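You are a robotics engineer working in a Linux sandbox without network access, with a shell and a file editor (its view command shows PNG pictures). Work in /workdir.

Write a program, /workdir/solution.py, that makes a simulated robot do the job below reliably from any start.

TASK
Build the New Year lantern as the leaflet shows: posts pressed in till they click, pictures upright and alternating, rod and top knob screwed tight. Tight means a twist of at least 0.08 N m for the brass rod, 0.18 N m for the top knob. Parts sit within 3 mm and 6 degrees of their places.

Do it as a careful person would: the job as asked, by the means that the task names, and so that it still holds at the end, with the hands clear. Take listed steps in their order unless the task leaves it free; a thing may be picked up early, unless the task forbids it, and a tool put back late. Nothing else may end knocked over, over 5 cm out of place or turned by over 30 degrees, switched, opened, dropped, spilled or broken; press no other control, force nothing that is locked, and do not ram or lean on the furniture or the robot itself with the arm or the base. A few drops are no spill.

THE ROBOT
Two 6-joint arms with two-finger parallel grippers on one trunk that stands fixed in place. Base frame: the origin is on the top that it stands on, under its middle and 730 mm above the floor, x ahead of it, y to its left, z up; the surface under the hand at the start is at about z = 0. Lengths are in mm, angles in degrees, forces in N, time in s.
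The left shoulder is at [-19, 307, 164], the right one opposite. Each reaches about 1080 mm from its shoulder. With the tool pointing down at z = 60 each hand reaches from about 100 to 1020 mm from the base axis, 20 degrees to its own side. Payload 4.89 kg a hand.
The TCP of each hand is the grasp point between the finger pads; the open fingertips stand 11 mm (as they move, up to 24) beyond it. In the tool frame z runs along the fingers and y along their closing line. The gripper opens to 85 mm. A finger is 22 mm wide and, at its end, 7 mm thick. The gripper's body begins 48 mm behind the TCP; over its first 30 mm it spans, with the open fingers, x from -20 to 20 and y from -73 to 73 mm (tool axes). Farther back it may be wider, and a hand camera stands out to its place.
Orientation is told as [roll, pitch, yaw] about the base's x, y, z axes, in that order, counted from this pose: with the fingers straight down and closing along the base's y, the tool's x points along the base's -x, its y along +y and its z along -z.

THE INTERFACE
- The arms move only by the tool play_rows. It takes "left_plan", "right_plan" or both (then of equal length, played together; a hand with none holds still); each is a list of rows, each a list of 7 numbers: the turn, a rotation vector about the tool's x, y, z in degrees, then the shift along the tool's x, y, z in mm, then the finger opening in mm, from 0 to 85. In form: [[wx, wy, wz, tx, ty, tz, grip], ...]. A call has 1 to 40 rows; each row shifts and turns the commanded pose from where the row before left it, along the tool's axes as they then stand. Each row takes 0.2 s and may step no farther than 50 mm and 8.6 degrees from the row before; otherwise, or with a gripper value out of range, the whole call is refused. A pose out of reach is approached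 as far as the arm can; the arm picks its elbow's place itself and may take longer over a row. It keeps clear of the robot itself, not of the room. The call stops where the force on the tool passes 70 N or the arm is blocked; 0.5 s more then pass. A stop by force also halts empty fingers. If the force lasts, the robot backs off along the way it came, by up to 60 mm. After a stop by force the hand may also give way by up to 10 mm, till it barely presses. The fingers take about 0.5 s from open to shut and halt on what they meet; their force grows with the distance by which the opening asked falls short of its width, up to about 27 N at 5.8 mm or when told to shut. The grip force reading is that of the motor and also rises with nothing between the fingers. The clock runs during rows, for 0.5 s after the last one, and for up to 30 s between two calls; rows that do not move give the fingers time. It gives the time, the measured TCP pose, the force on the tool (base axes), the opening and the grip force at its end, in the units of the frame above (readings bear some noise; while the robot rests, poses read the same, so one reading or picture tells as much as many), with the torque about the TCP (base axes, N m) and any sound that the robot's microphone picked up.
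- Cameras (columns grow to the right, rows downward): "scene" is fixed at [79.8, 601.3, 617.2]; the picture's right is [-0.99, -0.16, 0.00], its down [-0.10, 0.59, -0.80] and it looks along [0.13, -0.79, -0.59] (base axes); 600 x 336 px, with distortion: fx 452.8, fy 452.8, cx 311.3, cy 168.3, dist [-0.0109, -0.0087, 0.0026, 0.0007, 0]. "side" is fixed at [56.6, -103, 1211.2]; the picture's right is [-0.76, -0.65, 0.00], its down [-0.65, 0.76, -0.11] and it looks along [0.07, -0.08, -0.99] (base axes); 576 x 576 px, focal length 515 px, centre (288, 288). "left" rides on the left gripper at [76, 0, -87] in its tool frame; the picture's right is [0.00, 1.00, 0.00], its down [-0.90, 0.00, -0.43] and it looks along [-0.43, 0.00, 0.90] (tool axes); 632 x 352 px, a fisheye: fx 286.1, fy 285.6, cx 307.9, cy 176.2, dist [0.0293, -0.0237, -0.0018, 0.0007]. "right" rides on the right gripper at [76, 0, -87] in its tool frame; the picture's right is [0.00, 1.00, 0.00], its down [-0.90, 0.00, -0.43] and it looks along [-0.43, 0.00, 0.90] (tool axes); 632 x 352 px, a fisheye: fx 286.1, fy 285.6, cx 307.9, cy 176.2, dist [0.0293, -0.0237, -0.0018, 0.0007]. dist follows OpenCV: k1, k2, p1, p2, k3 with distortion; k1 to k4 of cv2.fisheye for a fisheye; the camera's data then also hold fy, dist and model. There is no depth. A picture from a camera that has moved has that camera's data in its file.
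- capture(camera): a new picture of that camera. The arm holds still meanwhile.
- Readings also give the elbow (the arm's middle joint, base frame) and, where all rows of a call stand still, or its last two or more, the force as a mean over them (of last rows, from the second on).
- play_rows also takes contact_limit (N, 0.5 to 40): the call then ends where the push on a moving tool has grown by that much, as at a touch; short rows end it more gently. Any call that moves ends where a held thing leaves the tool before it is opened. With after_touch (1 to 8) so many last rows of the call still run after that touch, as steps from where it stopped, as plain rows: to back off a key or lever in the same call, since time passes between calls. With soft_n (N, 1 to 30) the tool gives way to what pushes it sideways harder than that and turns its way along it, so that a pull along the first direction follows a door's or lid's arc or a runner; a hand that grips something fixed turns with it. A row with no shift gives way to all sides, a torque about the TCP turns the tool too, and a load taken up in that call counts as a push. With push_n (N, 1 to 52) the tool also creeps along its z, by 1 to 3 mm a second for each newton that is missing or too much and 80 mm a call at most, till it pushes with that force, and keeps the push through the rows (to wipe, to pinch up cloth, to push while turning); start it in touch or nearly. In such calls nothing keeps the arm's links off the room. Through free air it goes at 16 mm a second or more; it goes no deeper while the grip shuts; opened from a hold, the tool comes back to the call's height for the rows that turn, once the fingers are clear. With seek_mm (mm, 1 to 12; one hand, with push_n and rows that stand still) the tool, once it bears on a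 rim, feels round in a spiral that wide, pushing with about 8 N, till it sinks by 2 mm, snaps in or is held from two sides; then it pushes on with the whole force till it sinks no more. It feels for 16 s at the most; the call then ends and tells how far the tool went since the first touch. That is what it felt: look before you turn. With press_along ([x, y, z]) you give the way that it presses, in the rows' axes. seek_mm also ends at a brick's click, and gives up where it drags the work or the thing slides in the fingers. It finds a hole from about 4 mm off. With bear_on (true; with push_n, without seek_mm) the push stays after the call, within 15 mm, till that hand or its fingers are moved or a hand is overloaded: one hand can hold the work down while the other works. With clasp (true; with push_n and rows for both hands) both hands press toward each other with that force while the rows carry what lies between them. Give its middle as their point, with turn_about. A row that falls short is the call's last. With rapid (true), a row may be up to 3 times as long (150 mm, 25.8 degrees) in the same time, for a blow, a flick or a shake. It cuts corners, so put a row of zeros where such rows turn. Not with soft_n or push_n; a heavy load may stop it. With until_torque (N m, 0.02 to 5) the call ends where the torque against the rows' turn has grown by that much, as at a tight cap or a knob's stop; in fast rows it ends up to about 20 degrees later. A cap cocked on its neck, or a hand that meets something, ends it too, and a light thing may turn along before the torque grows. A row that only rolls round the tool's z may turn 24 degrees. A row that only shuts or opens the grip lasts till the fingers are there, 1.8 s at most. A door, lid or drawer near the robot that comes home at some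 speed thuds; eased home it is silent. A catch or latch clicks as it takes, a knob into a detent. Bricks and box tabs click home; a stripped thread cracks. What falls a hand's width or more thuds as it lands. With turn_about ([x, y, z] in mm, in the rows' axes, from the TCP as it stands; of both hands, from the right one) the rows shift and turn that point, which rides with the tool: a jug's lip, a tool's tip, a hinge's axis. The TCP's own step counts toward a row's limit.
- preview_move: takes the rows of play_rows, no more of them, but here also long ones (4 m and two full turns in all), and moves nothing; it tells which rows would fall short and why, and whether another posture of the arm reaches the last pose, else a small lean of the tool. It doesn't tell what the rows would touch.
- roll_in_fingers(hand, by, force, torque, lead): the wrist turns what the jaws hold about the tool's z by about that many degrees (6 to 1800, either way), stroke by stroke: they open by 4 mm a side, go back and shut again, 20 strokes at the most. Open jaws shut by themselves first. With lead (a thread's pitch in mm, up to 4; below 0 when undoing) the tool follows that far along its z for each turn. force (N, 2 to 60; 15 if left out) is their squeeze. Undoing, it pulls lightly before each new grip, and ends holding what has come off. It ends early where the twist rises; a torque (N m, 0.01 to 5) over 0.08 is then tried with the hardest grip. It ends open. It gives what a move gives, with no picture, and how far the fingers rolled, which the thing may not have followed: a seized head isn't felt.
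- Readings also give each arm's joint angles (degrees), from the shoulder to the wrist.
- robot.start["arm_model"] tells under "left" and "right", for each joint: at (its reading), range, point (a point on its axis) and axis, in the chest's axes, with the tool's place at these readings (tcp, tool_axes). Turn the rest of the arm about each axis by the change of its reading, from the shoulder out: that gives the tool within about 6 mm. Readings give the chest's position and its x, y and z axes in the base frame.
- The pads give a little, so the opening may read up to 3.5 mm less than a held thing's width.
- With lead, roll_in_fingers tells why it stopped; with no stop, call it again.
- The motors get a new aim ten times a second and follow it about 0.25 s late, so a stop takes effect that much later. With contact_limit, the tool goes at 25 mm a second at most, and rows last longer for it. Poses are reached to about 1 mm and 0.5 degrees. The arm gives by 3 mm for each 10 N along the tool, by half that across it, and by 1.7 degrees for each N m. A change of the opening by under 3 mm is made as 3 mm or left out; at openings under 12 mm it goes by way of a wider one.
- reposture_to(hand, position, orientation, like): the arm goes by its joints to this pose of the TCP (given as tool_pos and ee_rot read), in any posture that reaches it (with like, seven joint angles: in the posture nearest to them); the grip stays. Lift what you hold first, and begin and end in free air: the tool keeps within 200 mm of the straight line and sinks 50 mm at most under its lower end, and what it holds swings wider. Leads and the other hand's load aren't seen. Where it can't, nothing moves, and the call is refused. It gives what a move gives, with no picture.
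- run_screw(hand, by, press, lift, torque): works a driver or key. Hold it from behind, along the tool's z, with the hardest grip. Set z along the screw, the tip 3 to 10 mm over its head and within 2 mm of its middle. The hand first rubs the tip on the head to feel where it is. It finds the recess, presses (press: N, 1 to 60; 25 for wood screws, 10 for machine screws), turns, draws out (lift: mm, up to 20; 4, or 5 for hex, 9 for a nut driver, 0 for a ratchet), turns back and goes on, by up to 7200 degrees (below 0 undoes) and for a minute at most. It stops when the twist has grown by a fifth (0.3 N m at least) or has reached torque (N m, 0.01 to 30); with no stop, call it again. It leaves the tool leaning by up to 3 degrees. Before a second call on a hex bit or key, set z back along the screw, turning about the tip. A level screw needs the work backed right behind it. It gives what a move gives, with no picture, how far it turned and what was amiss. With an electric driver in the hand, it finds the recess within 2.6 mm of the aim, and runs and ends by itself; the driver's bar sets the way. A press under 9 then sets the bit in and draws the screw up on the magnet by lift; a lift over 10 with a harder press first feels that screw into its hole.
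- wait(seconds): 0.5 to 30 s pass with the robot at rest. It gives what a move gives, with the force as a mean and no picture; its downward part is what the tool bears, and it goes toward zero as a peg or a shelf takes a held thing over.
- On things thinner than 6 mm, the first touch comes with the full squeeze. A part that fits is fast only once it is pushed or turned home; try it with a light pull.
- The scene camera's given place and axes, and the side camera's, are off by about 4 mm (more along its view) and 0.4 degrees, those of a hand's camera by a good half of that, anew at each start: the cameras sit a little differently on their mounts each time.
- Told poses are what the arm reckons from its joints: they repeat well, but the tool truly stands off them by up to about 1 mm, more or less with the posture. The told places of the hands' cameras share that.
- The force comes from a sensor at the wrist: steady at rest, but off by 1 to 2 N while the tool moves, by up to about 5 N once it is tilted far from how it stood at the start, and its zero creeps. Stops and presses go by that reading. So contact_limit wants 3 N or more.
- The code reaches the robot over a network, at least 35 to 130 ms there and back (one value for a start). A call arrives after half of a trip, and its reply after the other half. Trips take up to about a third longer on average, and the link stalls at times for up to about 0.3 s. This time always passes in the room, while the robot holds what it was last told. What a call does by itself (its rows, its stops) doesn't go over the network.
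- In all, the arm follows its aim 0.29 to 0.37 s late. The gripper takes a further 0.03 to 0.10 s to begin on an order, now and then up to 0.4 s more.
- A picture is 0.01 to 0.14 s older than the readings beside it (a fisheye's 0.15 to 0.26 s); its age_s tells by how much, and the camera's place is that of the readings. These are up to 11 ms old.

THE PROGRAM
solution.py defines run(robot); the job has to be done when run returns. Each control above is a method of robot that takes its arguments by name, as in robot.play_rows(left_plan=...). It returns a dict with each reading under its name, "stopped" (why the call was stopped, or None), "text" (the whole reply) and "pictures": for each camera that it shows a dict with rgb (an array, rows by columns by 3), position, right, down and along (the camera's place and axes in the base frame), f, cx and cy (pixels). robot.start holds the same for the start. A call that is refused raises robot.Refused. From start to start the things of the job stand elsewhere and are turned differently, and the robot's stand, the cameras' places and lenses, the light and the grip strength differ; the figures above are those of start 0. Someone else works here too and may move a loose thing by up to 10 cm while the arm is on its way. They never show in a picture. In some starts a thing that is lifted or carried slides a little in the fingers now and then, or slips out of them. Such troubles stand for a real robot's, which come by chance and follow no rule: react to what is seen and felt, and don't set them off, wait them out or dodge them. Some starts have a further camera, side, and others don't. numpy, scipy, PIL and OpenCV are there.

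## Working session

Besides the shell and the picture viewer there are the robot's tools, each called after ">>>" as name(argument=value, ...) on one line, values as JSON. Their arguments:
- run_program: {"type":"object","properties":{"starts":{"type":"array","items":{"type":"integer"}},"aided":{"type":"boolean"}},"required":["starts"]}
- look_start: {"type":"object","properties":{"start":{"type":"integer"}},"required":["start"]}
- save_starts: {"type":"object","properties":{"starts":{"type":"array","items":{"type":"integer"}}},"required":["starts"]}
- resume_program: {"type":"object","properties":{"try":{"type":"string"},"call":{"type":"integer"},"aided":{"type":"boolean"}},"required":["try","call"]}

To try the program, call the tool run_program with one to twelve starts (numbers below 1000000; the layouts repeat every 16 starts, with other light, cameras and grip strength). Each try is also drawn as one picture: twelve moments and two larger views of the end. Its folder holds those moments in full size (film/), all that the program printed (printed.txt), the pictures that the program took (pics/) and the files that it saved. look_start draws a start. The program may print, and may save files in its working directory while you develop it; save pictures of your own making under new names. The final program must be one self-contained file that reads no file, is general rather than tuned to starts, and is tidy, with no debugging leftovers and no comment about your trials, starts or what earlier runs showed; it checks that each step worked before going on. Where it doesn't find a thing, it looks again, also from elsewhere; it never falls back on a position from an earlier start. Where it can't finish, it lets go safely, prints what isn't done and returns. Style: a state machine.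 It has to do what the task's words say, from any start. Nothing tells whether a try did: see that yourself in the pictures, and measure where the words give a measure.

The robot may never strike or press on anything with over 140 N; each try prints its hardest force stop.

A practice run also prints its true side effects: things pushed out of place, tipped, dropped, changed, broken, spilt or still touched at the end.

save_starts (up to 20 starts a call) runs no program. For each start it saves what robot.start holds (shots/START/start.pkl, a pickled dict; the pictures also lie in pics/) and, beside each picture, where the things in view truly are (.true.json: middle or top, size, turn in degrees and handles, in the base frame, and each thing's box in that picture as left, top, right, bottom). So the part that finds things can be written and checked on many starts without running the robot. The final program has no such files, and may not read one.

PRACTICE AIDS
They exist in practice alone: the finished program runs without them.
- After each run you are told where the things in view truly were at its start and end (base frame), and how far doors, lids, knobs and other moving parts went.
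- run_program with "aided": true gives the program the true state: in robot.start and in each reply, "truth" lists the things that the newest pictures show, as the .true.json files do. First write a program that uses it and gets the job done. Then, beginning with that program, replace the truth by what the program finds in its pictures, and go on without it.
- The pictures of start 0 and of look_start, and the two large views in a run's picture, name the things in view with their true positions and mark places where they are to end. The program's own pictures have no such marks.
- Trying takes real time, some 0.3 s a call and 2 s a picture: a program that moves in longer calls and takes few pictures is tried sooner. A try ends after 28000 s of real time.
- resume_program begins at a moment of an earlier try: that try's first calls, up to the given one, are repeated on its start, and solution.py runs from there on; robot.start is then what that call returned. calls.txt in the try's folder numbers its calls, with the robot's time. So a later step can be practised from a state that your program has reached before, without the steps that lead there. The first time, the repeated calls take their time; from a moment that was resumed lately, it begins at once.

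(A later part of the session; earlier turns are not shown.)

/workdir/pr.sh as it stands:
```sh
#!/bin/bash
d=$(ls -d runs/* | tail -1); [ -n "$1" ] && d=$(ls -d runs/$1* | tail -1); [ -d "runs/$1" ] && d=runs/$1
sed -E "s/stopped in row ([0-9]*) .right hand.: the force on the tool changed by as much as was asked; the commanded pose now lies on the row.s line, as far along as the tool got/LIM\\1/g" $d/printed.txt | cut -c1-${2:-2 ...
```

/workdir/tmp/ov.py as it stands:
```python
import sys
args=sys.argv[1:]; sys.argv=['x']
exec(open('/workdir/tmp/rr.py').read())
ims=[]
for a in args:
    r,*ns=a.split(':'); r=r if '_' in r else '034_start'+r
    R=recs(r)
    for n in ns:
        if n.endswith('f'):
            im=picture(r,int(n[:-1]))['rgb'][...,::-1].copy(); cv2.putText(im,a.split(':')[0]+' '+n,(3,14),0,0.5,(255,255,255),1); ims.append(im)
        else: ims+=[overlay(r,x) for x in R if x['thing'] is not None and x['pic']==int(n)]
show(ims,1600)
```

```bash
cd /workdir && f() { ./pr.sh 034_start$1 170 | sed -n $2p | grep -v -E "\] (fit|bring|check|resume|recover|next_step|fetch) cpu"; echo; }; f 5 55,125 | grep -v "stop: .*LIM" | cut -c1-150 | awk 'NR<22 || NR>34'; f 5 168,256 | grep -v "stop: .*LIM"
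```

```text
[90 378s]   stop: stopped in row 7 (right hand): the held thing left the tool F [ 0.7 -0.8  1. ] p [ 219.9 -951.2  144.3]
Trouble: the light ring slipped out of the fingers.
[90 378s] search cpu 72
[96 390s]   cand light ring 1.41 q 0.87 tone 0.88 at [ 231.2 -963.3   10. ] z [0. 0. 1.] err [ 0.2 -0.3  0. ] yaw 0 tilt 0.0/0
[96 390s]   cand light ring 1.40 q 0.86 tone 0.87 at [ 231.2 -963.3   10. ] z [0. 0. 1.] err [ 0.2 -0.3  0. ] yaw 0 tilt 0.0/0
[96 390s]   cand light ring 1.20 q 0.15 tone 0.88 at [   84.2 -1057.8    10. ] z [0. 0. 1.] err [-146.8  -94.8    0. ] yaw 0 tilt 0.0/0
[102 402s]   cand light ring 2.03 q 0.94 tone 0.94 at [ 231.1 -963.3   10. ] z [0. 0. 1.] err [ 0.1 -0.3  0. ] yaw 0 tilt 0.0/0
[102 402s]   cand light ring 1.49 q 0.92 tone 0.92 at [ 231.1 -963.3   10. ] z [0. 0. 1.] err [ 0.1 -0.3  0. ] yaw 0 tilt 0.0/0
[102 402s]   cand light ring 1.48 q 0.92 tone 0.92 at [ 231.1 -963.3   10. ] z [0. 0. 1.] err [ 0.1 -0.3  0. ] yaw 0 tilt 0.0/0
[102 402s]   move light ring [ 231.1 -963.3    0. ] z [ 8. -2. -5.] to [ 407.1 -524.8   25.7] z [-1.  9. -5.] merit 1.28 w 58
[104 407s]   see light ring ok q 0.89 tone 0.8 moved [-0.5 -0.3  0. ] 0.0 err [-0.4 -0.5  0. ] yaw 0 tilt 0.0/0
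[107 412s]   grasp light ring gap 57.3 F [ 0.3 -0.8  1.9] off [ 0.2 -0.1 -0.3]
[110 422s]   see light ring ok q 0.83 tone 0.75 moved [-0.4  0.6 -0.2] 0.0 err [-0.4 -0.   0. ] yaw 0 tilt 0.3/0
[110 422s]   see light ring ok q 0.84 tone 0.75 moved [-0.4  0.6 -0.1] 0.0 err [-0.4 -0.   0.2] yaw 0 tilt 0.4/0
[110 422s]   see base ok q 0.92 tone None moved [ 1.3 -2.3  0. ] -0.3 err [ 1.3 -2.  -0.5] yaw -0 tilt 0.0/0
[114 431s]   lower [ -0.1   0.4 153.3] F [-0.6  2.3  1.4]
[116 434s]   lower [ -0.2   0.7 153.8] F [-1.   1.9  0.8]
[118 436s]   lower [ -0.2   0.1 154.4] F [-0.9  2.4  0.9]
[120 439s]   lower [ -0.1  -0.3 153.3] F [-0.9  1.   0.2]
[122 442s]   lower [  0.    0.9 153.9] F [-0.5  2.4  1.1]
[124 445s]   lower [  0.3  -0.  153.3] F [-0.2  1.8  0.8]
Trouble: the light ring does not go in.
[150 482s]   move light ring [ 409.3 -526.7  179.5] z [-1.  9. -5.] to [ 408.3 -527.    25.7] z [-1.  9. -5.] merit 1.28 w 58
[152 484s]   see light ring ok q 0.65 tone 0.74 moved [ 0.1 -0.2 -0.6] 0.0 err [-0.5 -0.4 -1. ] yaw 0 tilt 0.4/4
[152 484s]   see light ring ok q 0.64 tone 0.74 moved [ 0.  -0.5 -0. ] 0.0 err [-0.6 -0.8 -0.4] yaw 0 tilt 0.4/4
[152 484s]   see base ok q 0.95 tone None moved [-0.3  1.9  0. ] 0.1 err [ 1.  -0.1 -0.5] yaw -0 tilt 0.0/0

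[193 596s]   move post [ 128.3 -768.4   10. ] z [  0.   0. -10.] to [ 476.1 -536.    17.7] z [  0.   0. -10.] merit 1.30 w 14
[195 608s]   see stand ok q 0.70 tone None moved [-0.   0.5  0. ] -0.1 
[195 608s]   see post ok q 0.72 tone 0.86 moved [0. 0. 0.] 0.0 err [ 0.2  0.1 -0.5] yaw 0 tilt 0.0/0
[198 614s]   grasp post gap 14.1 F [0.7 0.1 0.2] off [-0.3  0.2  0.4]
[199 616s]   SABOTAGE row 1 of 40
Trouble: the post slipped out of the fingers.
[200 619s] search cpu 89
[206 629s]   cand post 1.26 q 0.76 tone 0.55 at [ 128.3 -768.1   55.2] z [-0. -0. -1.] err [  1.3  -0.1 -13.8] yaw 0 tilt 179.2/1
[206 629s]   cand post 1.25 q 0.57 tone 0.69 at [ 318.4 -753.1   15.2] z [ 0. -1.  0.] err [191.4  14.9 -53.8] yaw 0 tilt 87.7/1
[206 629s]   cand post 1.20 q 0.78 tone 0.63 at [ 128.6 -768.    61.7] z [0. 0. 1.] err [ 1.6  0.  -7.3] yaw 0 tilt 1.4/1
[212 641s]   cand post 1.41 q 0.78 tone 0.57 at [ 127.1 -767.1   55.8] z [ 0.  0. -1.] err [  0.1   0.9 -13.2] yaw 0 tilt 179.0/1
[212 641s]   cand post 1.32 q 0.75 tone 0.65 at [ 126.8 -767.3   58.5] z [0. 0. 1.] err [ -0.2   0.7 -10.5] yaw 0 tilt 0.0/1
[212 641s]   cand post 1.19 q 0.77 tone 0.65 at [ 126.8 -767.1   58.5] z [0. 0. 1.] err [ -0.2   0.9 -10.5] yaw 0 tilt 0.0/1
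[212 641s]   move post [ 126.4 -767.9  114.3] z [ 5.  5. -7.] to [ -29.3 -926.7    7. ] z [ 4.  6. -7.] merit 1.09 w 14
[215 682s]   see post ok q 0.65 tone 1.0 moved [ 0.3 -2.1 -0.3] 6.0 err [ -0.2  -1.  -13.6] yaw 0 tilt 178.5/0
[218 688s]   grasp post gap 14.1 F [-1.2 -0.3  2.1] off [-0.4 -0.  -0. ]
[221 696s]   see post ok q 0.55 tone 0.73 moved [ -0.8   0.4 -19. ] -0.2 err [  5.7  11.5 -18.1] yaw 0 tilt 90.1/92
[223 702s]   lower [ 0.2  0.1 -2.9] F [-1.3  0.6  1.6]
[226 706s]   see post ok q 0.64 tone 0.66 moved [-5.1 -4.8  0. ] 0.0 err [3.7 4.4 0. ] yaw 0 tilt 90.0/90
[226 706s]   move post [ -34.3 -931.5    7. ] z [-2. -4. -9.] to [ 362.8 -579.1   17.7] z [-1.  9. -5.] merit 0.87 w 14
[228 711s]   see post ok q 0.84 tone 0.73 moved [-2.7  1.3  0. ] 0.0 err [2.4 4.9 0. ] yaw 0 tilt 90.0/90
[231 717s]   grasp post gap 14.1 F [ 0.7 -0.8 -2.5] off [0.1 0.1 0.1]
[235 730s]   see post ok q 0.69 tone 0.76 moved [-2.   0.1 -6.4] 0.0 err [-0.9  0.9 -0.9] yaw 0 tilt 0.6/180
[235 730s]   see base ok q 0.69 tone None moved [0.4 0.7 0. ] -0.3 err [-0.6  0.9 -0.5] yaw -0 tilt 0.0/0
[238 737s]   lower [-0.  -0.4 -1.8] F [-1.9  0.4  0.2]
[239 738s]   lower [-0.2 -0.2 -4.8] F [-2.4  0.7 11.4]
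[241 742s] press cpu 149
[244 750s]   lower [ 0.5  0.5 -4.5] F [ 0.9 -0.6  0.3]
Trouble: the post did not click.
[248 759s] search cpu 150
[254 769s]   cand post 1.34 q 0.48 tone 0.53 at [ 575.8 -538.1   58.5] z [0. 0. 1.] err [213.8  35.9 -13.5] yaw 0 tilt 0.0/174
[254 769s]   cand post 1.23 q 0.63 tone 0.99 at [ 364.3 -576.5   72.9] z [-0. -0.  1.] err [ 2.3 -2.5  0.9] yaw 0 tilt 2.4/174
[254 769s]   cand post 1.23 q 0.63 tone 0.99 at [ 364.3 -576.5   72.9] z [-0. -0.  1.] err [ 2.3 -2.5  0.9] yaw 0 tilt 2.4/174
[260 782s]   cand post 1.38 q 0.45 tone 0.68 at [ 576.3 -549.    58.5] z [0. 0. 1.] err [214.3  25.  -13.5] yaw 0 tilt 0.0/174
[260 782s]   cand post 1.34 q 0.76 tone 0.97 at [ 359.8 -571.6   67.2] z [0.  0.1 1. ] err [-2.2  2.4 -4.8] yaw 0 tilt 3.5/174
[260 782s]   cand post 1.34 q 0.76 tone 0.97 at [ 359.8 -571.6   67.2] z [0.  0.1 1. ] err [-2.2  2.4 -4.8] yaw 0 tilt 3.5/174
[266 795s]   cand post 1.17 q 0.57 tone 0.99 at [ 362.5 -570.3   77.3] z [-0.  0.  1.] err [0.5 3.7 5.3] yaw 0 tilt 1.9/174
[266 795s]   cand post 1.16 q 0.56 tone 0.99 at [ 362.4 -570.2   77.1] z [-0.  0.  1.] err [0.4 3.8 5.1] yaw 0 tilt 1.8/174
[266 795s]   cand post 1.16 q 0.56 tone 0.99 at [ 362.4 -570.2   77.1] z [-0.  0.  1.] err [0.4 3.8 5.1] yaw 0 tilt 1.8/174
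[266 795s]   move post [ 363.5 -571.9   18.8] z [  0.  -0. -10.] to [ 476.4 -535.7   17.7] z [  0.   0. -10.] merit 1.30 w 14
[268 802s]   see post ok q 0.69 tone 0.98 moved [-1.1  1.1 -0.1] 0.0 err [0.  4.4 5.2] yaw 0 tilt 1.2/174
[271 808s]   grasp post gap 14.1 F [ 1.8 -1.  -0.6] off [ 0.1 -0.3  0.1]
[275 822s]   see post ok q 0.75 tone 0.94 moved [-0.2 -0.  -9.2] 0.0 err [ 2.7 -3.4 -3.9] yaw 0 tilt 0.1/176
[275 822s]   see base ok q 0.67 tone None moved [-0.7 -0.5  0. ] -0.2 err [-0.3  0.4 -0.5] yaw 0 tilt 0.0/0
[279 829s]   lower [ 0.3 -0.4  4. ] F [ 1.  -0.6  0. ]
[280 830s]   lower [ 0.7 -0.1  4. ] F [ 0.3  0.1 -0.8]
[281 832s]    heard: thud
[282 834s] press cpu 158
[285 840s]   lower [  0.3   0.2 -12.5] F [ 0.5 -0.4 -1. ]
Trouble: the post did not click.
[289 851s] search cpu 158
[296 867s]   cand post 1.48 q 0.60 tone 0.66 at [ 507.2 -584.6    7. ] z [-0.9  0.5  0. ] err [ -4.8  -2.6 -14. ] yaw 0 tilt 90.0/73
[296 867s]   cand post 1.47 q 0.62 tone 0.64 at [ 513.3 -588.1    6.9] z [-0.9  0.5 -0.1] err [  1.3  -6.1 -14.1] yaw 0 tilt 95.1/73
[296 867s]   cand post 1.37 q 0.58 tone 0.49 at [ 516.6 -582.1    7. ] z [ 0.8 -0.6  0. ] err [  4.6  -0.1 -14. ] yaw 0 tilt 90.0/73
[302 884s]   cand post 1.90 q 0.76 tone 0.93 at [ 511.5 -581.4   19.7] z [-0.8  0.5  0.3] err [-0.5  0.6 -1.3] yaw 0 tilt 73.7/73
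[302 884s]   cand post 1.81 q 0.74 tone 0.91 at [ 511.5 -581.1   18.5] z [-0.8  0.5  0.2] err [-0.5  0.9 -2.5] yaw 0 tilt 76.1/73
[302 884s]   cand post 1.79 q 0.74 tone 0.74 at [ 516.6 -584.7   18. ] z [ 0.8 -0.5 -0.3] err [ 4.6 -2.7 -3. ] yaw 0 tilt 106.4/73
[302 884s]   move post [ 558.3 -612.4    3.3] z [ 1. -4. -9.] to [ 492. -648.    0.] z [ 3.  8. -5.] merit 0.26 w 14
[305 926s]   see post ok q 0.82 tone 0.69 moved [ 1.1 -0.4 -0.1] 0.5 err [ 0.4 -0.2 -1.2] yaw 0 tilt 73.4/73
[308 931s]   grasp post gap 13.4 F [ 1.  -1.  -0.3] off [-0.2  0.2  0.1]
[309 933s]   SABOTAGE row 12 of 28
Trouble: the post slipped out of the fingers.
```

```bash
cd /workdir && f() { ./pr.sh 034_start$1 170 | sed -n $2p | grep -v -E "\] (fit|bring|check|resume|recover|next_step|fetch) cpu"| grep -v "stop: .*LIM"; echo; }; f 8 100,142 | awk 'NR<9 || NR>12' | cut -c1-150;  f 8 335,432; f 11 30,68
```

```text
[134 482s]   lower [-0.  -0.3 10. ] F [1.7 0.  1. ]
[136 485s]   lower [-0.  -0.2 10. ] F [ 1.5 -0.1  0.5]
[138 488s]   lower [-0.   0.4  9.9] F [ 1.6 -0.3  1.2]
[140 491s]   lower [-0.2  0.2 10. ] F [1.4 0.  1.3]
[142 494s]   lower [ 0.1  0.1 10. ] F [ 2.  -0.7  1.5]
[144 497s]   lower [-0.3  0.2 10. ] F [ 1.3 -0.2  0.5]
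[146 500s]   lower [-0.3  0.1 10. ] F [0.9 0.5 1.6]
Trouble: the shade tube does not go in.
[153 524s]   lower [-1.  -0.  -0.1] F [ 0.9 -0.5  1.5]
[156 527s]   see base ok q 0.68 tone None moved [-0.8 -0.4  0. ] 0.1 err [-0.2 -1.1 -0.5] yaw -0 tilt 0.0/0
[156 527s]   see shade tube ok q 0.83 tone 0.76 moved [ 0.2  0.8 -1.8] 0.0 err [ 0.9 -0.3 -2.1] yaw 0 tilt 0.1/0
[156 527s]   check shade tube True -1.8
[156 527s]   move post [ 219.7 -617.8   10. ] z [  0.   0. -10.] to [ 454.7 -384.8   17.7] z [  0.   0. -10.] merit 1.25 w 14
[158 536s]   see stand ok q 0.50 tone None moved [-0.3 -1.5  0. ] 0.1 
[158 536s]   see post NO q 0.30 tone 0.64 moved [0. 0. 0.] 0.0 err [41.5 -8.2 -0.5] yaw 0 tilt 0.0/0
Trouble: the post is not where it was.
[159 539s] search cpu 74
[165 553s]   cand post 1.31 q 0.62 tone 0.73 at [ 219.9 -619.4   61.8] z [-0. -0.  1.] err [41.9 -8.4 -7.2] yaw 0 tilt 0.5/0
[165 553s]   cand post 1.29 q 0.62 tone 0.63 at [ 219.9 -619.4   56.7] z [ 0.  0. -1.] err [ 41.9  -8.4 -12.3] yaw 0 tilt 179.9/0
[165 553s]   cand post 1.20 q 0.60 tone 0.74 at [ 219.5 -619.4   58.5] z [0. 0. 1.] err [ 41.5  -8.4 -10.5] yaw 0 tilt 0.0/0
[171 566s]   cand post 1.33 q 0.59 tone 0.76 at [ 221.5 -619.6   61.8] z [-0. -0.  1.] err [43.5 -8.6 -7.2] yaw 0 tilt 0.4/0
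[171 566s]   cand post 1.31 q 0.58 tone 0.62 at [ 221.8 -619.6   57.4] z [-0.  0. -1.] err [ 43.8  -8.6 -11.6] yaw 0 tilt 179.4/0

[352 1014s]   see base ok q 0.79 tone None moved [-1.1  2.8  0. ] -1.1 err [ 0.1 -0.  -0.5] yaw 0 tilt 0.0/0
[352 1014s]   see blossom pane ok q 0.91 tone 0.92 moved [-0.  0.  2.] -0.0 err [-0.1 -0.   1.7] yaw 0 tilt 0.0/0
[352 1014s]   check blossom pane True 2.0
[352 1014s] unblock cpu 98
[354 1017s]   see rack NO q 0.41 tone None moved [-0.2 -1.5  0. ] -0.3 
Trouble: the rack is not where it was.
[354 1017s] search cpu 99
[360 1032s]   cand rack 1.27 q 0.52 tone None at [ 107.  -158.6   15. ] z [0. 0. 1.] 
[360 1032s]   cand rack 1.08 q 0.53 tone None at [ 106.9 -159.4   10.1] z [-0.  0.  1.] 
[360 1032s]   cand rack 0.87 q 0.52 tone None at [ 107.  -158.6   15. ] z [0. 0. 1.] 
[366 1043s]   cand rack 1.28 q 0.51 tone None at [ 107.  -158.1   15. ] z [0. 0. 1.] 
[366 1043s]   cand rack 0.86 q 0.51 tone None at [ 107.  -158.1   15. ] z [0. 0. 1.] 
[366 1043s]   cand rack 0.86 q 0.51 tone None at [ 107.  -158.1   15. ] z [0. 0. 1.] 
[366 1043s] unblock cpu 101
[368 1048s]   see rack ok q 0.46 tone None moved [-0.1 -1.2  0. ] -0.0 
[368 1048s]   see bamboo pane ok q 0.89 tone 0.92 moved [0.2 1.5 0. ] -0.0 err [ 0.   0.3 -0. ] yaw 1 tilt 0.1/0
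[371 1056s]   grasp bamboo pane gap 3.8 F [-1.4 -1.4  1. ] off [ 0.1 -0.1  0.1]
[375 1061s]   see rack ok q 0.43 tone None moved [2.2 0.5 0. ] -1.1 
[375 1061s]   move blossom pane [  49.6 -153.5    6. ] z [-0. -3. -9.] to [ 470.9 -290.4   22.4] z [-2.  3. -9.] merit 0.93 w 4
[377 1063s]   see rack ok q 0.59 tone None moved [-2.5 -0.4  0. ] 0.9 
[377 1063s]   see blossom pane ok q 0.51 tone 0.81 moved [0.2 3.7 0. ] -0.1 err [-1.8  1.5 -0. ] yaw 0 tilt 0.0/2
[380 1071s]   grasp blossom pane gap 3.8 F [-1.8 -2.2  0.5] off [0.2 0.  0.3]
[384 1082s]   see blossom pane ok q 0.81 tone 1.0 moved [-0.  -0.   1.5] 0.1 err [ 1.1 -1.6  1.3] yaw 0 tilt 0.2/0
[384 1082s]   see blossom pane ok q 0.81 tone 1.0 moved [-0.1  0.   0. ] 0.1 err [ 1.  -1.7 -0.2] yaw 0 tilt 0.2/0
[384 1082s]   see base ok q 0.74 tone None moved [-0.2 -1.7  0. ] -0.1 err [-0.1 -1.7 -0.5] yaw 0 tilt 0.0/0
[386 1092s]   lower [0.3 0.1 0.3] F [ 0.4 -0.6  0.1]
[389 1095s]   see base ok q 0.75 tone None moved [0.8 0.1 0. ] 0.1 err [ 0.7 -1.7 -0.5] yaw 0 tilt 0.0/0
[389 1095s]   see blossom pane ok q 0.96 tone 0.96 moved [ 0.  -0.   1.7] 0.0 err [ 0.6 -0.1  1.4] yaw 0 tilt 0.1/0
[389 1095s]   check blossom pane True 1.7
[389 1095s]   move bamboo pane [ 226.7 -166.3    6. ] z [-0. -3. -9.] to [ 419.5 -261.1   22.4] z [-3.  0. -9.] merit 1.28 w 4
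[391 1101s]   see rack ok q 0.56 tone None moved [-0.5 -1.5  0. ] -0.0 
[391 1101s]   see bamboo pane ok q 0.73 tone 0.46 moved [-0.2 -0.6  0. ] -0.1 err [ 0.1 -0.4 -0. ] yaw 0 tilt 0.1/0
[394 1108s]   grasp bamboo pane gap 3.8 F [-1.4 -1.   0.2] off [-0.1  0.1  0.7]
[395 1110s]   stop: stopped in row 7 (right hand): the held thing left the tool F [-1.4 -0.9 -0.9] p [ 226.2 -163.7  181.8]
Trouble: the bamboo pane slipped out of the fingers.
[395 1110s] search cpu 103
[401 1121s]   cand bamboo pane 1.34 q 0.73 tone 0.51 at [ 223.4 -163.6   64. ] z [ 0.2  0.1 -1. ] err [-3.6  4.4 -5. ] yaw 10 tilt 169.3/2
[401 1121s]   cand bamboo pane 1.33 q 0.72 tone 0.51 at [ 223.4 -163.6   64.1] z [-0.2 -0.1  1. ] err [-3.6  4.4 -4.9] yaw 10 tilt 10.8/2
[401 1121s]   cand bamboo pane 1.25 q 0.84 tone 0.62 at [ 227.4 -167.4   70.6] z [-0. -0.  1.] err [0.4 0.6 1.6] yaw -4 tilt 0.6/2
[407 1133s]   cand bamboo pane 1.67 q 0.86 tone 0.76 at [ 227.8 -168.7   70.4] z [-0. -0. -1.] err [ 0.8 -0.7  1.4] yaw 0 tilt 178.4/2
[407 1133s]   cand bamboo pane 1.66 q 0.85 tone 0.76 at [ 227.8 -168.7   70.4] z [0. 0. 1.] err [ 0.8 -0.7  1.4] yaw 0 tilt 1.6/2
[407 1133s]   cand bamboo pane 1.52 q 0.63 tone 0.76 at [ 228.3 -168.2   63. ] z [0. 0. 1.] err [ 1.3 -0.2 -6. ] yaw -1 tilt 0.0/2
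[407 1133s]   move bamboo pane [ 229.5 -168.5  133.4] z [-5.  0. -9.] to [403.5 -41.4   2. ] z [-4. -7. -5.] merit 1.11 w 52
[409 1142s]   see bamboo pane NO q 0.97 tone 0.21 moved [ 0.1 -0.2 -0.1] 6.0 err [ 1.1 -0.4  1.4] yaw 6 tilt 178.6/2
[412 1148s]   grasp bamboo pane gap 48.6 F [ 0.3 -1.5  0.4] off [ 0.1 -0.1  0.3]
Trouble: the bamboo pane is not between the fingers.
[415 1154s] search cpu 107
[421 1165s]   cand bamboo pane 1.61 q 0.85 tone 0.58 at [ 222.3 -166.7   68.8] z [-0.  0.  1.] err [ 0.3 -1.7 -0.2] yaw -0 tilt 2.7/3
[421 1165s]   cand bamboo pane 1.48 q 0.72 tone 0.88 at [ 187.6 -161.3   63. ] z [0. 0. 1.] err [ 1.6 -2.3 -6. ] yaw 1 tilt 0.0/2
[421 1165s]   cand bamboo pane 1.43 q 0.84 tone 0.58 at [ 222.4 -166.7   68.8] z [ 0. -0. -1.] err [ 0.4 -1.7 -0.2] yaw -0 tilt 177.2/3
[427 1177s]   cand bamboo pane 1.65 q 0.77 tone 0.74 at [ 222.5 -165.7   69.9] z [-0.  0.  1.] err [ 0.5 -0.7  0.9] yaw 0 tilt 2.7/3
[427 1177s]   cand bamboo pane 1.44 q 0.78 tone 0.74 at [ 222.5 -165.8   69.9] z [ 0. -0. -1.] err [ 0.5 -0.8  0.9] yaw 0 tilt 177.3/3
[427 1177s]   cand bamboo pane 1.42 q 0.42 tone 0.68 at [ 222.8 -165.6   63. ] z [0. 0. 1.] err [ 0.8 -0.6 -6. ] yaw 2 tilt 0.0/3
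[427 1177s]   move bamboo pane [ 225.6 -166.     7. ] z [ 1.  3. -9.] to [ 419.5 -261.1   22.4] z [-3.  0. -9.] merit 1.27 w 4
[429 1187s]   see bamboo pane ok q 0.82 tone 0.89 moved [0.2 0.4 0. ] -1.6 err [ 0.7 -0.8  0.9] yaw -1 tilt 2.8/3
[432 1194s]   grasp bamboo pane gap 3.8 F [-1.2 -2.   1.3] off [ 0.4 -0.   0.1]
[436 1204s]   see bamboo pane ok q 0.99 tone 0.54 moved [-0.   0.1  1.2] -0.2 err [0.5 0.3 1.9] yaw 0 tilt 0.6/1
[436 1204s]   see bamboo pane ok q 0.99 tone 0.53 moved [0.  0.2 0. ] -0.0 err [0.6 0.3 0.7] yaw 0 tilt 0.5/1
[436 1204s]   see base ok q 0.71 tone None moved [0.  0.9 0. ] 0.0 err [ 0.7 -0.8 -0.5] yaw 0 tilt 0.0/0
[438 1214s]   lower [-0.6 -0.3  1.1] F [ 0.1 -0.3 -0.2]
[441 1218s]   see base ok q 0.78 tone None moved [0.4 0.3 0. ] -0.1 err [ 1.1 -0.5 -0.5] yaw 0 tilt 0.0/0
[441 1218s]   see bamboo pane ok q 0.95 tone 0.98 moved [-0.2 -0.   4.1] -0.0 err [ 0.1 -0.1  3.8] yaw 0 tilt 0.6/0
[441 1218s]   check bamboo pane True 4.1
[441 1218s]   move bamboo pane [ 190.3 -165.6    6. ] z [ 0.  3. -9.] to [ 366.2 -350.1   22.4] z [-2.  3. -9.] merit 1.26 w 4
[443 1222s]   see rack ok q 0.61 tone None moved [-1.9  3.9  0. ] 1.3 
[443 1222s]   see bamboo pane ok q 0.74 tone 0.47 moved [0.2 5.2 0. ] 0.0 err [ 2.5  3.8 -0. ] yaw 1 tilt 0.1/2
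[446 1230s]   grasp bamboo pane gap 3.8 F [-0.5 -1.6  0.8] off [-0.   0.2  0.3]
[450 1238s]   see bamboo pane NO q 0.68 tone 0.25 moved [-0.5  0.   0.2] 0.5 err [-2.5  4.  -0.7] yaw 1 tilt 0.2/0
[450 1238s]   see bamboo pane NO q 0.81 tone 0.25 moved [-2.1  1.3 -0. ] 0.2 err [-3.3  4.7 -0.9] yaw 1 tilt 0.7/0
Trouble: the bamboo pane is not seen in the fingers.

[68 197s]   grasp rod gap 14.1 F [0.9 0.3 0.9] off [-0.1  0.2  0. ]
[69 199s]   SABOTAGE row 1 of 28
Trouble: the rod slipped out of the fingers.
[70 201s] search cpu 72
[76 212s]   cand rod 1.74 q 0.88 tone 0.63 at [ 185.6 -805.3   87.5] z [0. 0. 1.] err [-0.4 -0.3 -4.5] yaw 0 tilt 0.0/0
[76 212s]   cand rod 1.69 q 0.81 tone 0.66 at [ 184.8 -805.8   87.5] z [ 0.  0. -1.] err [-1.2 -0.8 -4.5] yaw 0 tilt 178.8/0
[76 212s]   cand rod 1.65 q 0.88 tone 0.63 at [ 185.6 -805.3   87.5] z [0. 0. 1.] err [-0.4 -0.3 -4.5] yaw 0 tilt 0.0/0
[82 224s]   cand rod 1.82 q 0.85 tone 0.7 at [ 185.7 -805.    84.6] z [ 0.  0. -1.] err [-0.3 -0.  -7.4] yaw 0 tilt 179.7/0
[82 224s]   cand rod 1.81 q 0.84 tone 0.72 at [ 185.7 -805.    87.5] z [0. 0. 1.] err [-0.3 -0.  -4.5] yaw 0 tilt 0.0/0
[82 224s]   cand rod 1.31 q 0.84 tone 0.74 at [ 185.7 -805.    87.5] z [0. 0. 1.] err [-0.3 -0.  -4.5] yaw 0 tilt 0.0/0
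[82 224s]   move rod [ 185.4 -805.3  172.1] z [-5.  5. -7.] to [ -43.8 -843.8    7. ] z [ 4.  6. -7.] merit 1.25 w 14
[85 254s]   see rod ok q 0.81 tone 0.9 moved [-0.5  1.9  0.3] 6.0 err [-2.3  2.7 -7. ] yaw 0 tilt 178.9/0
[88 261s]   grasp rod gap 13.7 F [ 1.6 -2.4 -1.1] off [ 0.1  0.1 -0.1]
[92 274s]   see rod ok q 0.77 tone 0.98 moved [-0.5  0.3 -2.9] 35.5 err [ 4.   5.8 -5.9] yaw 0 tilt 90.0/91
[94 281s]   lower [-0.2  0.3 -4.4] F [-0.9 -2.2  0.8]
[97 284s]   see rod ok q 0.59 tone 0.94 moved [-2.4 -3.4  0. ] 0.0 err [1.1 2.3 0. ] yaw 0 tilt 90.0/90
[97 284s]   move rod [ -46.2 -847.1    7. ] z [ 4.  6. -7.] to [ -43.8 -927.8    7. ] z [ 4.  6. -7.] merit 1.25 w 14
[99 294s]   see rod ok q 0.76 tone 0.92 moved [0.5 0.8 0. ] 0.0 err [1.6 3.1 0. ] yaw 0 tilt 90.0/90
[102 301s]   grasp rod gap 13.7 F [-0.2 -1.1  0.1] off [ 0.2 -0.2 -0.2]
[105 304s]   see rod ok q 0.81 tone 1.0 moved [ 0.9  1.8 -2.7] -83.9 err [ 2.7  4.9 -3. ] yaw 0 tilt 90.7/90
[107 310s]   lower [-1.  -0.8 -3.8] F [-0.3 -1.1  0.9]
[110 314s]   see rod ok q 0.65 tone 0.89 moved [-1.2 -1.5  0. ] 0.0 err [2.8 4.5 0. ] yaw 0 tilt 90.0/90
[110 314s]   move rod [ -44.9 -929.3    7. ] z [-3. -4. -9.] to [ 184.5 -805.2    5. ] z [-1.  9. -5.] merit 1.09 w 14
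[112 320s]   see rod ok q 0.71 tone 0.81 moved [ 8.4 14.3  0. ] 0.0 err [11.2 18.8  0. ] yaw 0 tilt 90.0/90
```

```bash
cd /workdir && python tmp/ov.py 5:228:235:305:326:254f:258f 11:99:112 
```

```text
(no output)
```

View /workdir/tmp/a.png

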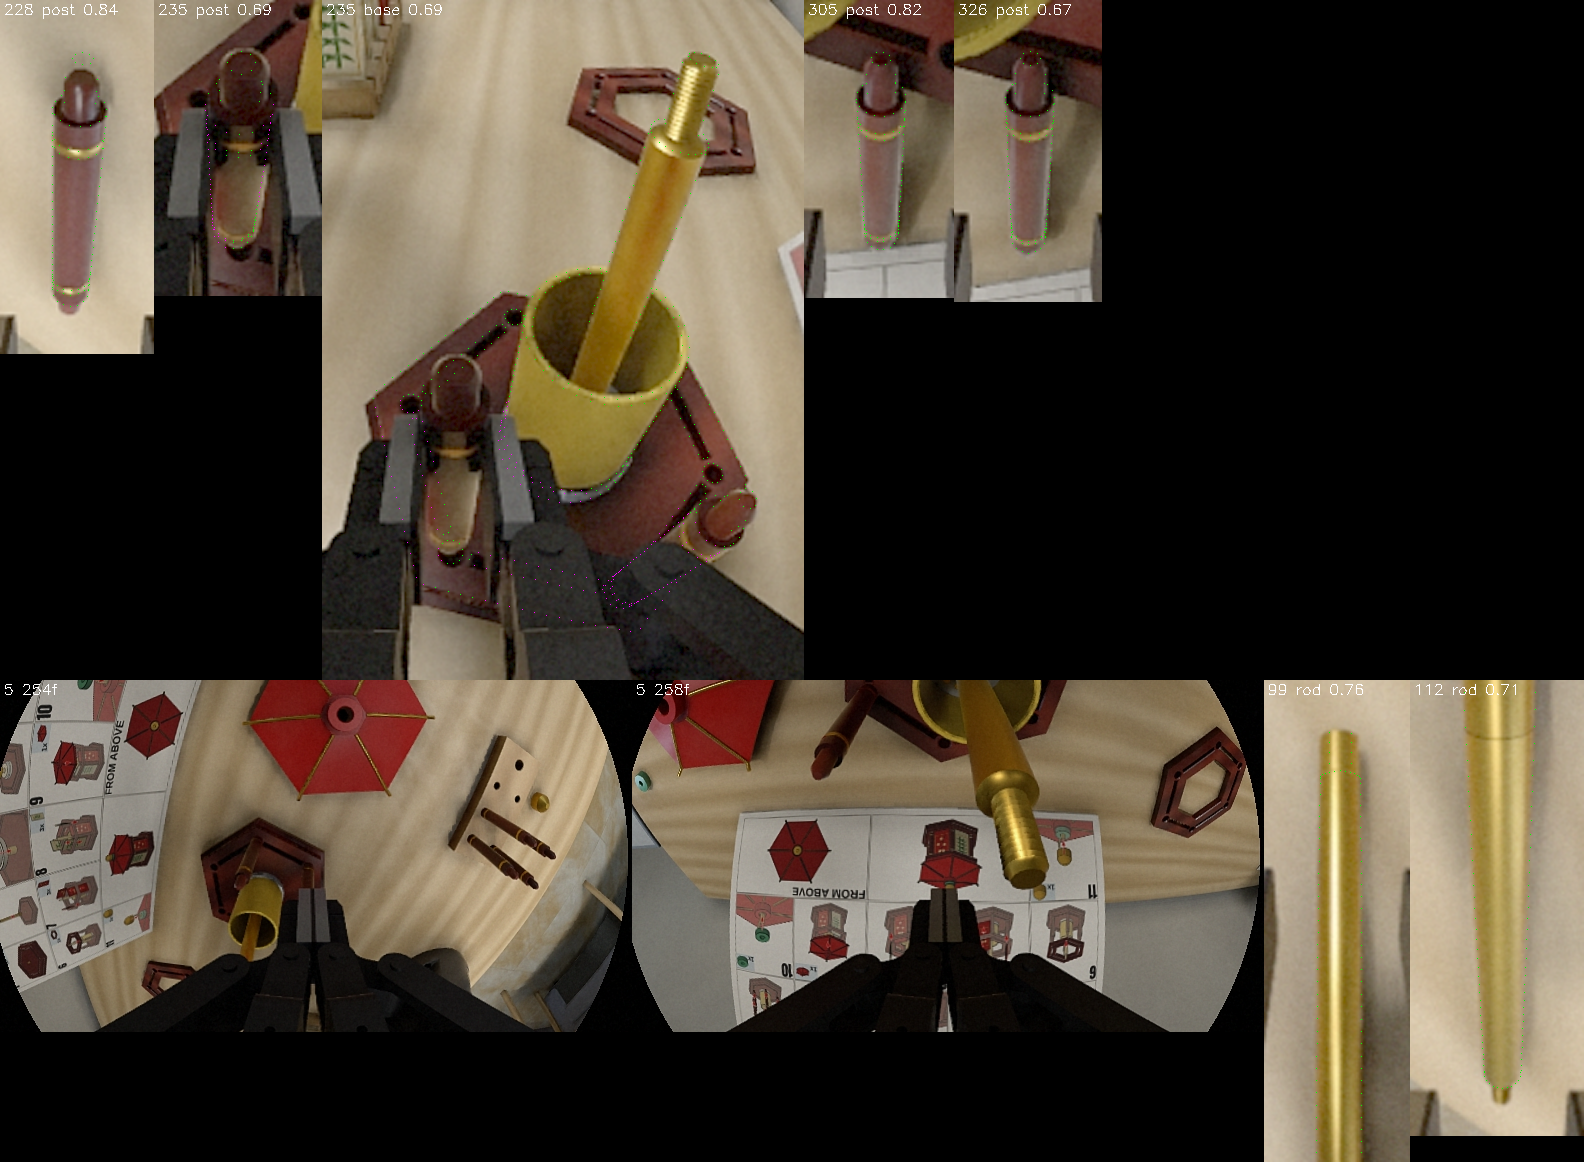

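```bash
cd /workdir && cat src/e_find.py; sed -n 150,273p src/c_view.py
```

```text
# ---------------------------------------------------------------- finding things by their colours

LEVELS = (3, 9, 18, 26, 45, 65, 90, 115, 150)
TABLE_LOW, TABLE_HIGH = vec(-90, -1150), vec(760, 420)


class Evidence:
    """What colour several views give each place in a grid over the table."""

    def __init__(self, views, low=TABLE_LOW, high=TABLE_HIGH, step=4.0, levels=LEVELS):
        self.step, self.levels = step, levels
        self.places = np.dstack(np.meshgrid(*[np.arange(a, b, step) for a, b in zip(low, high)], indexing="ij"))
        self.weight = np.zeros((len(levels), *self.places.shape[:2]), np.float32)
        self.votes = np.zeros((*self.weight.shape, len(COLOURS)), np.float32)
        for view in views:
            self.add(view)

    def at_level(self, z):
        return np.dstack([self.places, np.full(self.places.shape[:2], z)])

    def add(self, view):
        for k, z in enumerate(self.levels):
            points = self.at_level(z)
            pixels = view.pixels(points)
            weight = view.shows(pixels) * np.minimum(1, 550 ** 2 / np.sum((points - view.camera.p) ** 2, 2))
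            self.weight[k] += weight
            self.votes[k] += sample(view.colours, pixels) * weight[..., None]

    def share(self, level, colour):
        return self.votes[level] @ colour / (self.weight[level] + 0.2)

    def scores(self, members):
        """For each place, how well these kinds, at these poses from it, agree with the colours."""
        reach = max(np.abs(pose(kind.skin)[:, :2]).max() for kind, pose in members) + 26
        line = np.arange(-math.ceil(reach / self.step), math.ceil(reach / self.step) + 1) * self.step
        window = np.dstack(np.meshgrid(line, line, [0.0], indexing="ij"))
        gaps = lambda kind, z: np.min([point_gaps(pose.inverse()(window + z * UP), kind.blocks)
                                       for other, pose in members if other is kind], 0).reshape(window.shape[:2])
        mean = lambda image, mask: cv2.filter2D(image, -1, (mask / max(1, mask.sum())).astype(np.float32),
                                                borderType=cv2.BORDER_CONSTANT)
        per_kind, nearest = [], np.full(window.shape[:2], math.inf)
        for kind in dict.fromkeys(kind for kind, _ in members):
            layers, areas = [], []
            for k, z in enumerate(self.levels):
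                gap = gaps(kind, z)
                nearest = np.minimum(nearest, gap)
                if gap.min() < 0.5:
                    share = self.share(k, kind.colour)
                    layers.append(mean(share, gap < 1) - 0.7 * mean(share, (gap > 5) & (gap < 18)))
                    areas.append(np.sum(gap < 1) ** 2)
            per_kind.append(np.average(layers, 0, areas))
        top = max(pose(kind.skin)[:, 2].max() for kind, pose in members)
        if top < 30 and reach < 60:
            per_kind[0] -= 0.5 * mean(self.share(self.levels.index(65), members[0][0].colour), nearest < 1)
        around = (nearest > 8) & (nearest < 26)
        wood = self.share(0, paint(wood=1))
        bare = mean(wood, around) / (mean(self.weight[0] / (self.weight[0] + 0.2), around) + 0.05)
        return np.mean(per_kind, 0) * ramp(bare, 0.1, 0.5 if top > 30 or reach > 60 else 0.8)

    def best(self, members, yaws=(0,), taken=NO_SOLIDS):
        """The pose on the table, off the taken places, at which the members agree best with the colours; its score."""
        allowed = (footprint_gaps(self.places.reshape(-1, 2), taken) > 4).reshape(self.places.shape[:2])
        found = []
        for yaw in yaws:
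            scores = allowed * self.scores([(kind, flat((0, 0), yaw) @ pose) for kind, pose in members])
            at = np.unravel_index(scores.argmax(), scores.shape)
            found.append((flat(self.places[at], yaw), float(scores[at])))
        return max(found, key=lambda pair: pair[1])


FAR = 2000.0


class Backdrop:
    """A view's verdict on places: for those of a colour that no known thing accounts for, against those without it."""

    def __init__(self, view, things, colour):
        self.view, self.eye = view, view.camera.p
        self.depth, worth = np.full(view.open.shape, FAR, np.float32), np.ones(view.open.shape, np.float32)
        for thing in things:
            corners, into = view.pixels(thing.points), thing.pose.inverse()
            low, high = np.clip([corners.min(0) - 8, corners.max(0) + 8], 0, view.open.shape[::-1]).astype(int)
            columns, rows = np.mgrid[low[0]:high[0], low[1]:high[1]].reshape(2, -1)
            behind = cover(into(self.eye + FAR * view.rays(np.c_[columns, rows])), into(self.eye), thing.kind.blocks, 2.5)
            self.depth[rows, columns] = np.minimum(self.depth[rows, columns], FAR * (1 - behind))
            if thing.kind not in (RACK, STAND):
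                worth[rows[behind > 0], columns[behind > 0]] = 0.3
        own = np.minimum(view.colours @ colour, 1)
        self.layers = np.dstack([own * worth - 0.5 * (1 - own), view.open, self.depth]).astype(np.float32)

    def verdicts(self, points):
        """The verdict on each point, and whether it is in sight."""
        verdict, shown, depth = np.moveaxis(sample(self.layers, self.view.pixels(points), cv2.INTER_NEAREST), -1, 0)
        seen = shown * (np.linalg.norm(points - self.eye, axis=-1) < depth + 6)
        return np.stack([verdict * seen, seen])

    def leads(self, count, draw):
        """The eye's place and a ray through a pixel that speaks for the thing, so many times."""
        odds = (np.maximum(self.layers[..., 0], 0) ** 2 * self.view.open).ravel().astype(float) + 1e-9
        rows, columns = np.unravel_index(draw.choice(len(odds), count, p=odds / odds.sum()), self.view.open.shape)
        return np.c_[np.tile(self.eye, (count, 1)), self.view.rays(np.c_[columns, rows])]


def likely_poses(backdrops, solids, rests, yaws, tumble, centre, reach):
    """The few poses near the centre in which these solids agree best with the backdrops.

    Poses are drawn from the rests, turned by an angle within yaws; with tumble, half of them also lean any way by
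    about so many degrees and may lie on top of other things. The best are then improved by small random steps.
    """
    draw = np.random.default_rng(0)
    size = np.hypot(solids[:, 4], solids[:, 5]) + solids[:, 6] + 14
    cloud = draw.uniform(vec((solids[:, :2] - size[:, None]).min(0), solids[:, 7].min() - 14),
                         vec((solids[:, :2] + size[:, None]).max(0), solids[:, 8].max() + 14), (20000, 3))
    gaps = point_gaps(cloud, solids)
    body, halo = cloud[gaps < -0.7][:32], cloud[(gaps > 5) & (gaps < 14)][:16]
    middle = body.mean(0)
    probes = np.vstack([body, halo]) - middle

    def scores(places, axes, leaning):
        points = places[:, None] + probes @ axes.transpose(0, 2, 1)
        verdicts, seen = sum(backdrop.verdicts(points) for backdrop in backdrops)
        score = (verdicts[:, :32].mean(1) - 0.4 * verdicts[:, 32:].mean(1)) / (seen[:, :32].mean(1) + 1)
        return score - 0.05 * leaning - (points[:, :32, 2].min(1) < 0) - (np.linalg.norm((places - centre)[:, :2], axis=1) > reach)

    leads = np.vstack([backdrop.leads(60000 // len(backdrops), draw) for backdrop in backdrops])
    count = len(leads)
    leaning = (draw.random(count) < 0.5) & (tumble > 0)
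    chosen = draw.integers(0, len(rests), count)
    axes = turn(draw.normal(0, tumble, (count, 3)) * leaning[:, None]) @ turn(np.outer(draw.uniform(*yaws, count), UP))
    axes = axes @ np.array([rest.R for rest in rests])[chosen]
    lifted = draw.exponential(25, count) * (draw.random(count) < 0.6) - (probes[:32] @ axes[:, 2].T).min(0) + 2
    heights = np.where(leaning, lifted, vec(*[rest(middle)[2] for rest in rests])[chosen])
    anchors = np.einsum("nij,nj->ni", axes, probes[draw.integers(0, 32, count)])
    places = leads[:, :3] + leads[:, 3:] * ((heights + anchors[:, 2] - leads[:, 2]) / leads[:, 5])[:, None] - anchors
    near = np.flatnonzero(np.linalg.norm((places - centre)[:, :2], axis=1) < reach)[:25000]
    if not len(near):
        return []
    kept = near[np.argsort(-scores(places[near], axes[near], leaning[near]))[:120]]
    places, axes, leaning = places[kept], axes[kept], leaning[kept]
    for step in 9 * 0.78 ** np.arange(10):
        free = np.where(leaning[:, None], 1, (1, 1, 0, 0, 0, 1))
        changes = draw.normal(0, step, (12, len(places), 6)) * free * (np.arange(12) > 0)[:, None, None]
        tried = places + changes[..., :3], turn(changes[..., 3:].reshape(-1, 3)).reshape(12, -1, 3, 3) @ axes
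        merits = scores(tried[0].reshape(-1, 3), tried[1].reshape(-1, 3, 3), np.tile(leaning, 12)).reshape(12, -1)
        best = merits.argmax(0), np.arange(len(places))
        places, axes = tried[0][best], tried[1][best]
    found = []
    for k in np.argsort(-merits[best]):
        if len(found) < 4 and all(norm(places[k] - places[other]) > 15 for other in found):
            found.append(k)
    return [(Pose(places[k] - axes[k] @ middle, axes[k]), float(merits[best][k])) for k in found]
    along = unit(view.pixels(outline[:, :3] + 0.2 * outline[:, 3:6]) - pixels)
    normals = np.c_[-along[:, 1], along[:, 0]]
    outward = np.sum(normals * (view.pixels(outline[:, :3] + 0.2 * outline[:, 6:9]) - pixels), 1)
    return pixels, normals * np.where(outward < 0, -1, 1)[:, None]


EDGE_FLOOR, EDGE_FULL = 0.02, 0.09
EDGE_ERROR, INDEPENDENT_EDGES = 0.35, 16


def edge_profiles(view, outline, reach):
    """For each sample, how strong an edge lies at each half pixel along its normal."""
    pixels, normals = in_picture(view, outline)
    offsets = np.arange(-2 * reach - 2, 2 * reach + 3) / 2
    spots = pixels[:, None] + offsets[:, None] * normals[:, None]
    sideways = np.c_[normals[:, 1], -normals[:, 0]][:, None]
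    tones = sum(sample(view.tones, spots + s * sideways) for s in (-1.2, 0, 1.2)) / 3
    change = tones[:, 4:] - tones[:, :-4]
    strength = np.linalg.norm(change, axis=2)
    strength[(change @ vec(0.5, 0.3, 0.2)) * outline[:, 9:] < 0] = 0
    seen = view.shows(spots)
    strength[~(seen[:, 4:] & seen[:, :-4])] = 0
    return pixels, normals, offsets[2:-2], strength


def find_edges(view, outline, reach):
    """The nearest clear edge to each sample: its pixel, the normal there, a weight and the offset."""
    pixels, normals, offsets, strength = edge_profiles(view, outline, reach)
    before, middle, after = strength[:, :-2], strength[:, 1:-1], strength[:, 2:]
    peaks = (middle >= before) & (middle > after) & (middle > EDGE_FLOOR) & (before > 0) & (after > 0)
    merit = peaks * np.sqrt(middle) * np.exp(-0.7 * (offsets[1:-1] / reach) ** 2)
    rows, best = np.arange(len(pixels)), merit.argmax(1)
    a, b, c = before[rows, best], middle[rows, best], after[rows, best]
    offset = offsets[1:-1][best] + 0.25 * (a - c) / np.minimum(a - 2 * b + c, -1e-6)
    weight = (merit[rows, best] > 0) * np.minimum(1, b / EDGE_FULL)
    offset = np.where(weight > 0, offset, 0)
    return pixels + offset[:, None] * normals, normals, weight, offset


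def nudged(pose, change):
    """The pose shifted and turned along its own axes."""
    return pose @ Pose(change[:3], turn(change[3:]))


def in_sight(view, points, blockers):
    return view.shows(view.pixels(points)) & ~hidden(points, view.camera.p, blockers, 1.0)


def fit_outline(views, shape, pose, slack, blockers=NO_SOLIDS, reaches=(4, 3, 2, 2), mount_slack=None):
    """Fits a shape's pose to the edges in the views.

    shape(eye) gives the outline seen from eye, in the thing's own frame; slack says how far each of the pose's
    six values may stray. With mount_slack the camera's mount is fitted too. Gives the pose, the share of
    the visible outline that lies on edges, and the mount.
    """
    mount = views[0].tool.inverse() @ views[0].camera
    scale = vec(slack, np.zeros(6) if mount_slack is None else mount_slack)
    free = np.flatnonzero(scale)

    def unpack(values):
        change = np.zeros(12)
        change[free] = values * scale[free]
        return nudged(pose, change[:6]), nudged(mount, change[6:])

    def match(values, reach):
        thing, camera = unpack(values)
        found = []
        for view in views:
            view.camera = view.camera if mount_slack is None else view.tool @ camera
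            outline = shape(thing.inverse()(view.camera.p))
            outline = outline[in_sight(view, thing(outline[:, :3]), blockers)]
            if len(outline):
                found.append((view, outline[:, :3], *find_edges(view, moved(thing, outline), reach)))
        return found

    def errors(values, found):
        thing, camera = unpack(values)
        return vec(*[np.sum(normals * (view.pixels(thing(points), None if mount_slack is None else view.tool @ camera)
                                       - pixels), 1) for view, points, pixels, normals, *_ in found])

    values, unity = np.zeros(len(free)), np.eye(len(free))
    for reach in reaches if len(free) else ():
        found = match(values, reach)
        if not found:
            return pose, 0.0, mount
        trust = vec(*[weight ** 2 * min(1, INDEPENDENT_EDGES / len(weight)) for *_, weight, _ in found])
        error = errors(values, found)
        slopes = np.stack([(errors(values + 0.01 * step, found) - error) / 0.01 for step in unity], 1)
        step = np.zeros(len(free))
        for spread in reach * vec(1, 0.6, 0.4, 0.3, 0.25, 0.25):
            weighted = slopes.T * trust / (1 + ((error + slopes @ step) / spread) ** 2) / EDGE_ERROR ** 2
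            step = -np.linalg.solve(weighted @ slopes + unity, weighted @ error + values)
        values = values + step
    hits = [(weight > 0.3) & (np.abs(offset) < 1.0) for *_, weight, offset in match(values, 2)]
    thing, camera = unpack(values)
    return thing, float(vec(*hits).mean()) if sum(map(len, hits)) > 8 else 0.0, camera


def disc(reach, step=1.0):
    """Level shifts up to this long."""
    line = np.arange(-math.ceil(reach / step), math.ceil(reach / step) + 1) * step
    return np.array([(x, y, 0) for x in line for y in line if math.hypot(x, y) <= reach + 0.1], float)


def search_outline(views, shape, pose, shifts, turns=(0,), blockers=NO_SOLIDS):
    """The pose, shifted and turned about the upright by those of the given amounts that lay most of it on edges."""
    best, lengths = (-1.0, pose), np.linalg.norm(shifts, axis=1)
    for angle in turns:
        thing, score = Pose(pose.p, yawed(angle) @ pose.R), -0.06 * lengths / (lengths.max() + 5)
        for view in views:
            outline = moved(thing, shape(thing.inverse()(view.camera.p)))
            outline = outline[~hidden(outline[:, :3], view.camera.p, blockers)]
            outline = outline[::max(1, len(outline) // 200)]
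            if len(outline):
                _, normals = in_picture(view, outline)
                spots = view.pixels(outline[None, :, :3] + shifts[:, None])
                change = sample(view.tones, spots + 1.5 * normals) - sample(view.tones, spots - 1.5 * normals)
                strength = np.minimum(np.linalg.norm(change, axis=2) / (1.5 * EDGE_FULL), 1)
                strength[(change @ vec(0.5, 0.3, 0.2)) * outline[:, 9] < 0] = 0
                seen = view.shows(spots)
                score = score + (strength * seen).sum(1) / np.maximum(seen.sum(1), 0.6 * len(outline))
        if score.max() > best[0]:
            best = (float(score.max()), thing + shifts[score.argmax()])
    return best[1]
```

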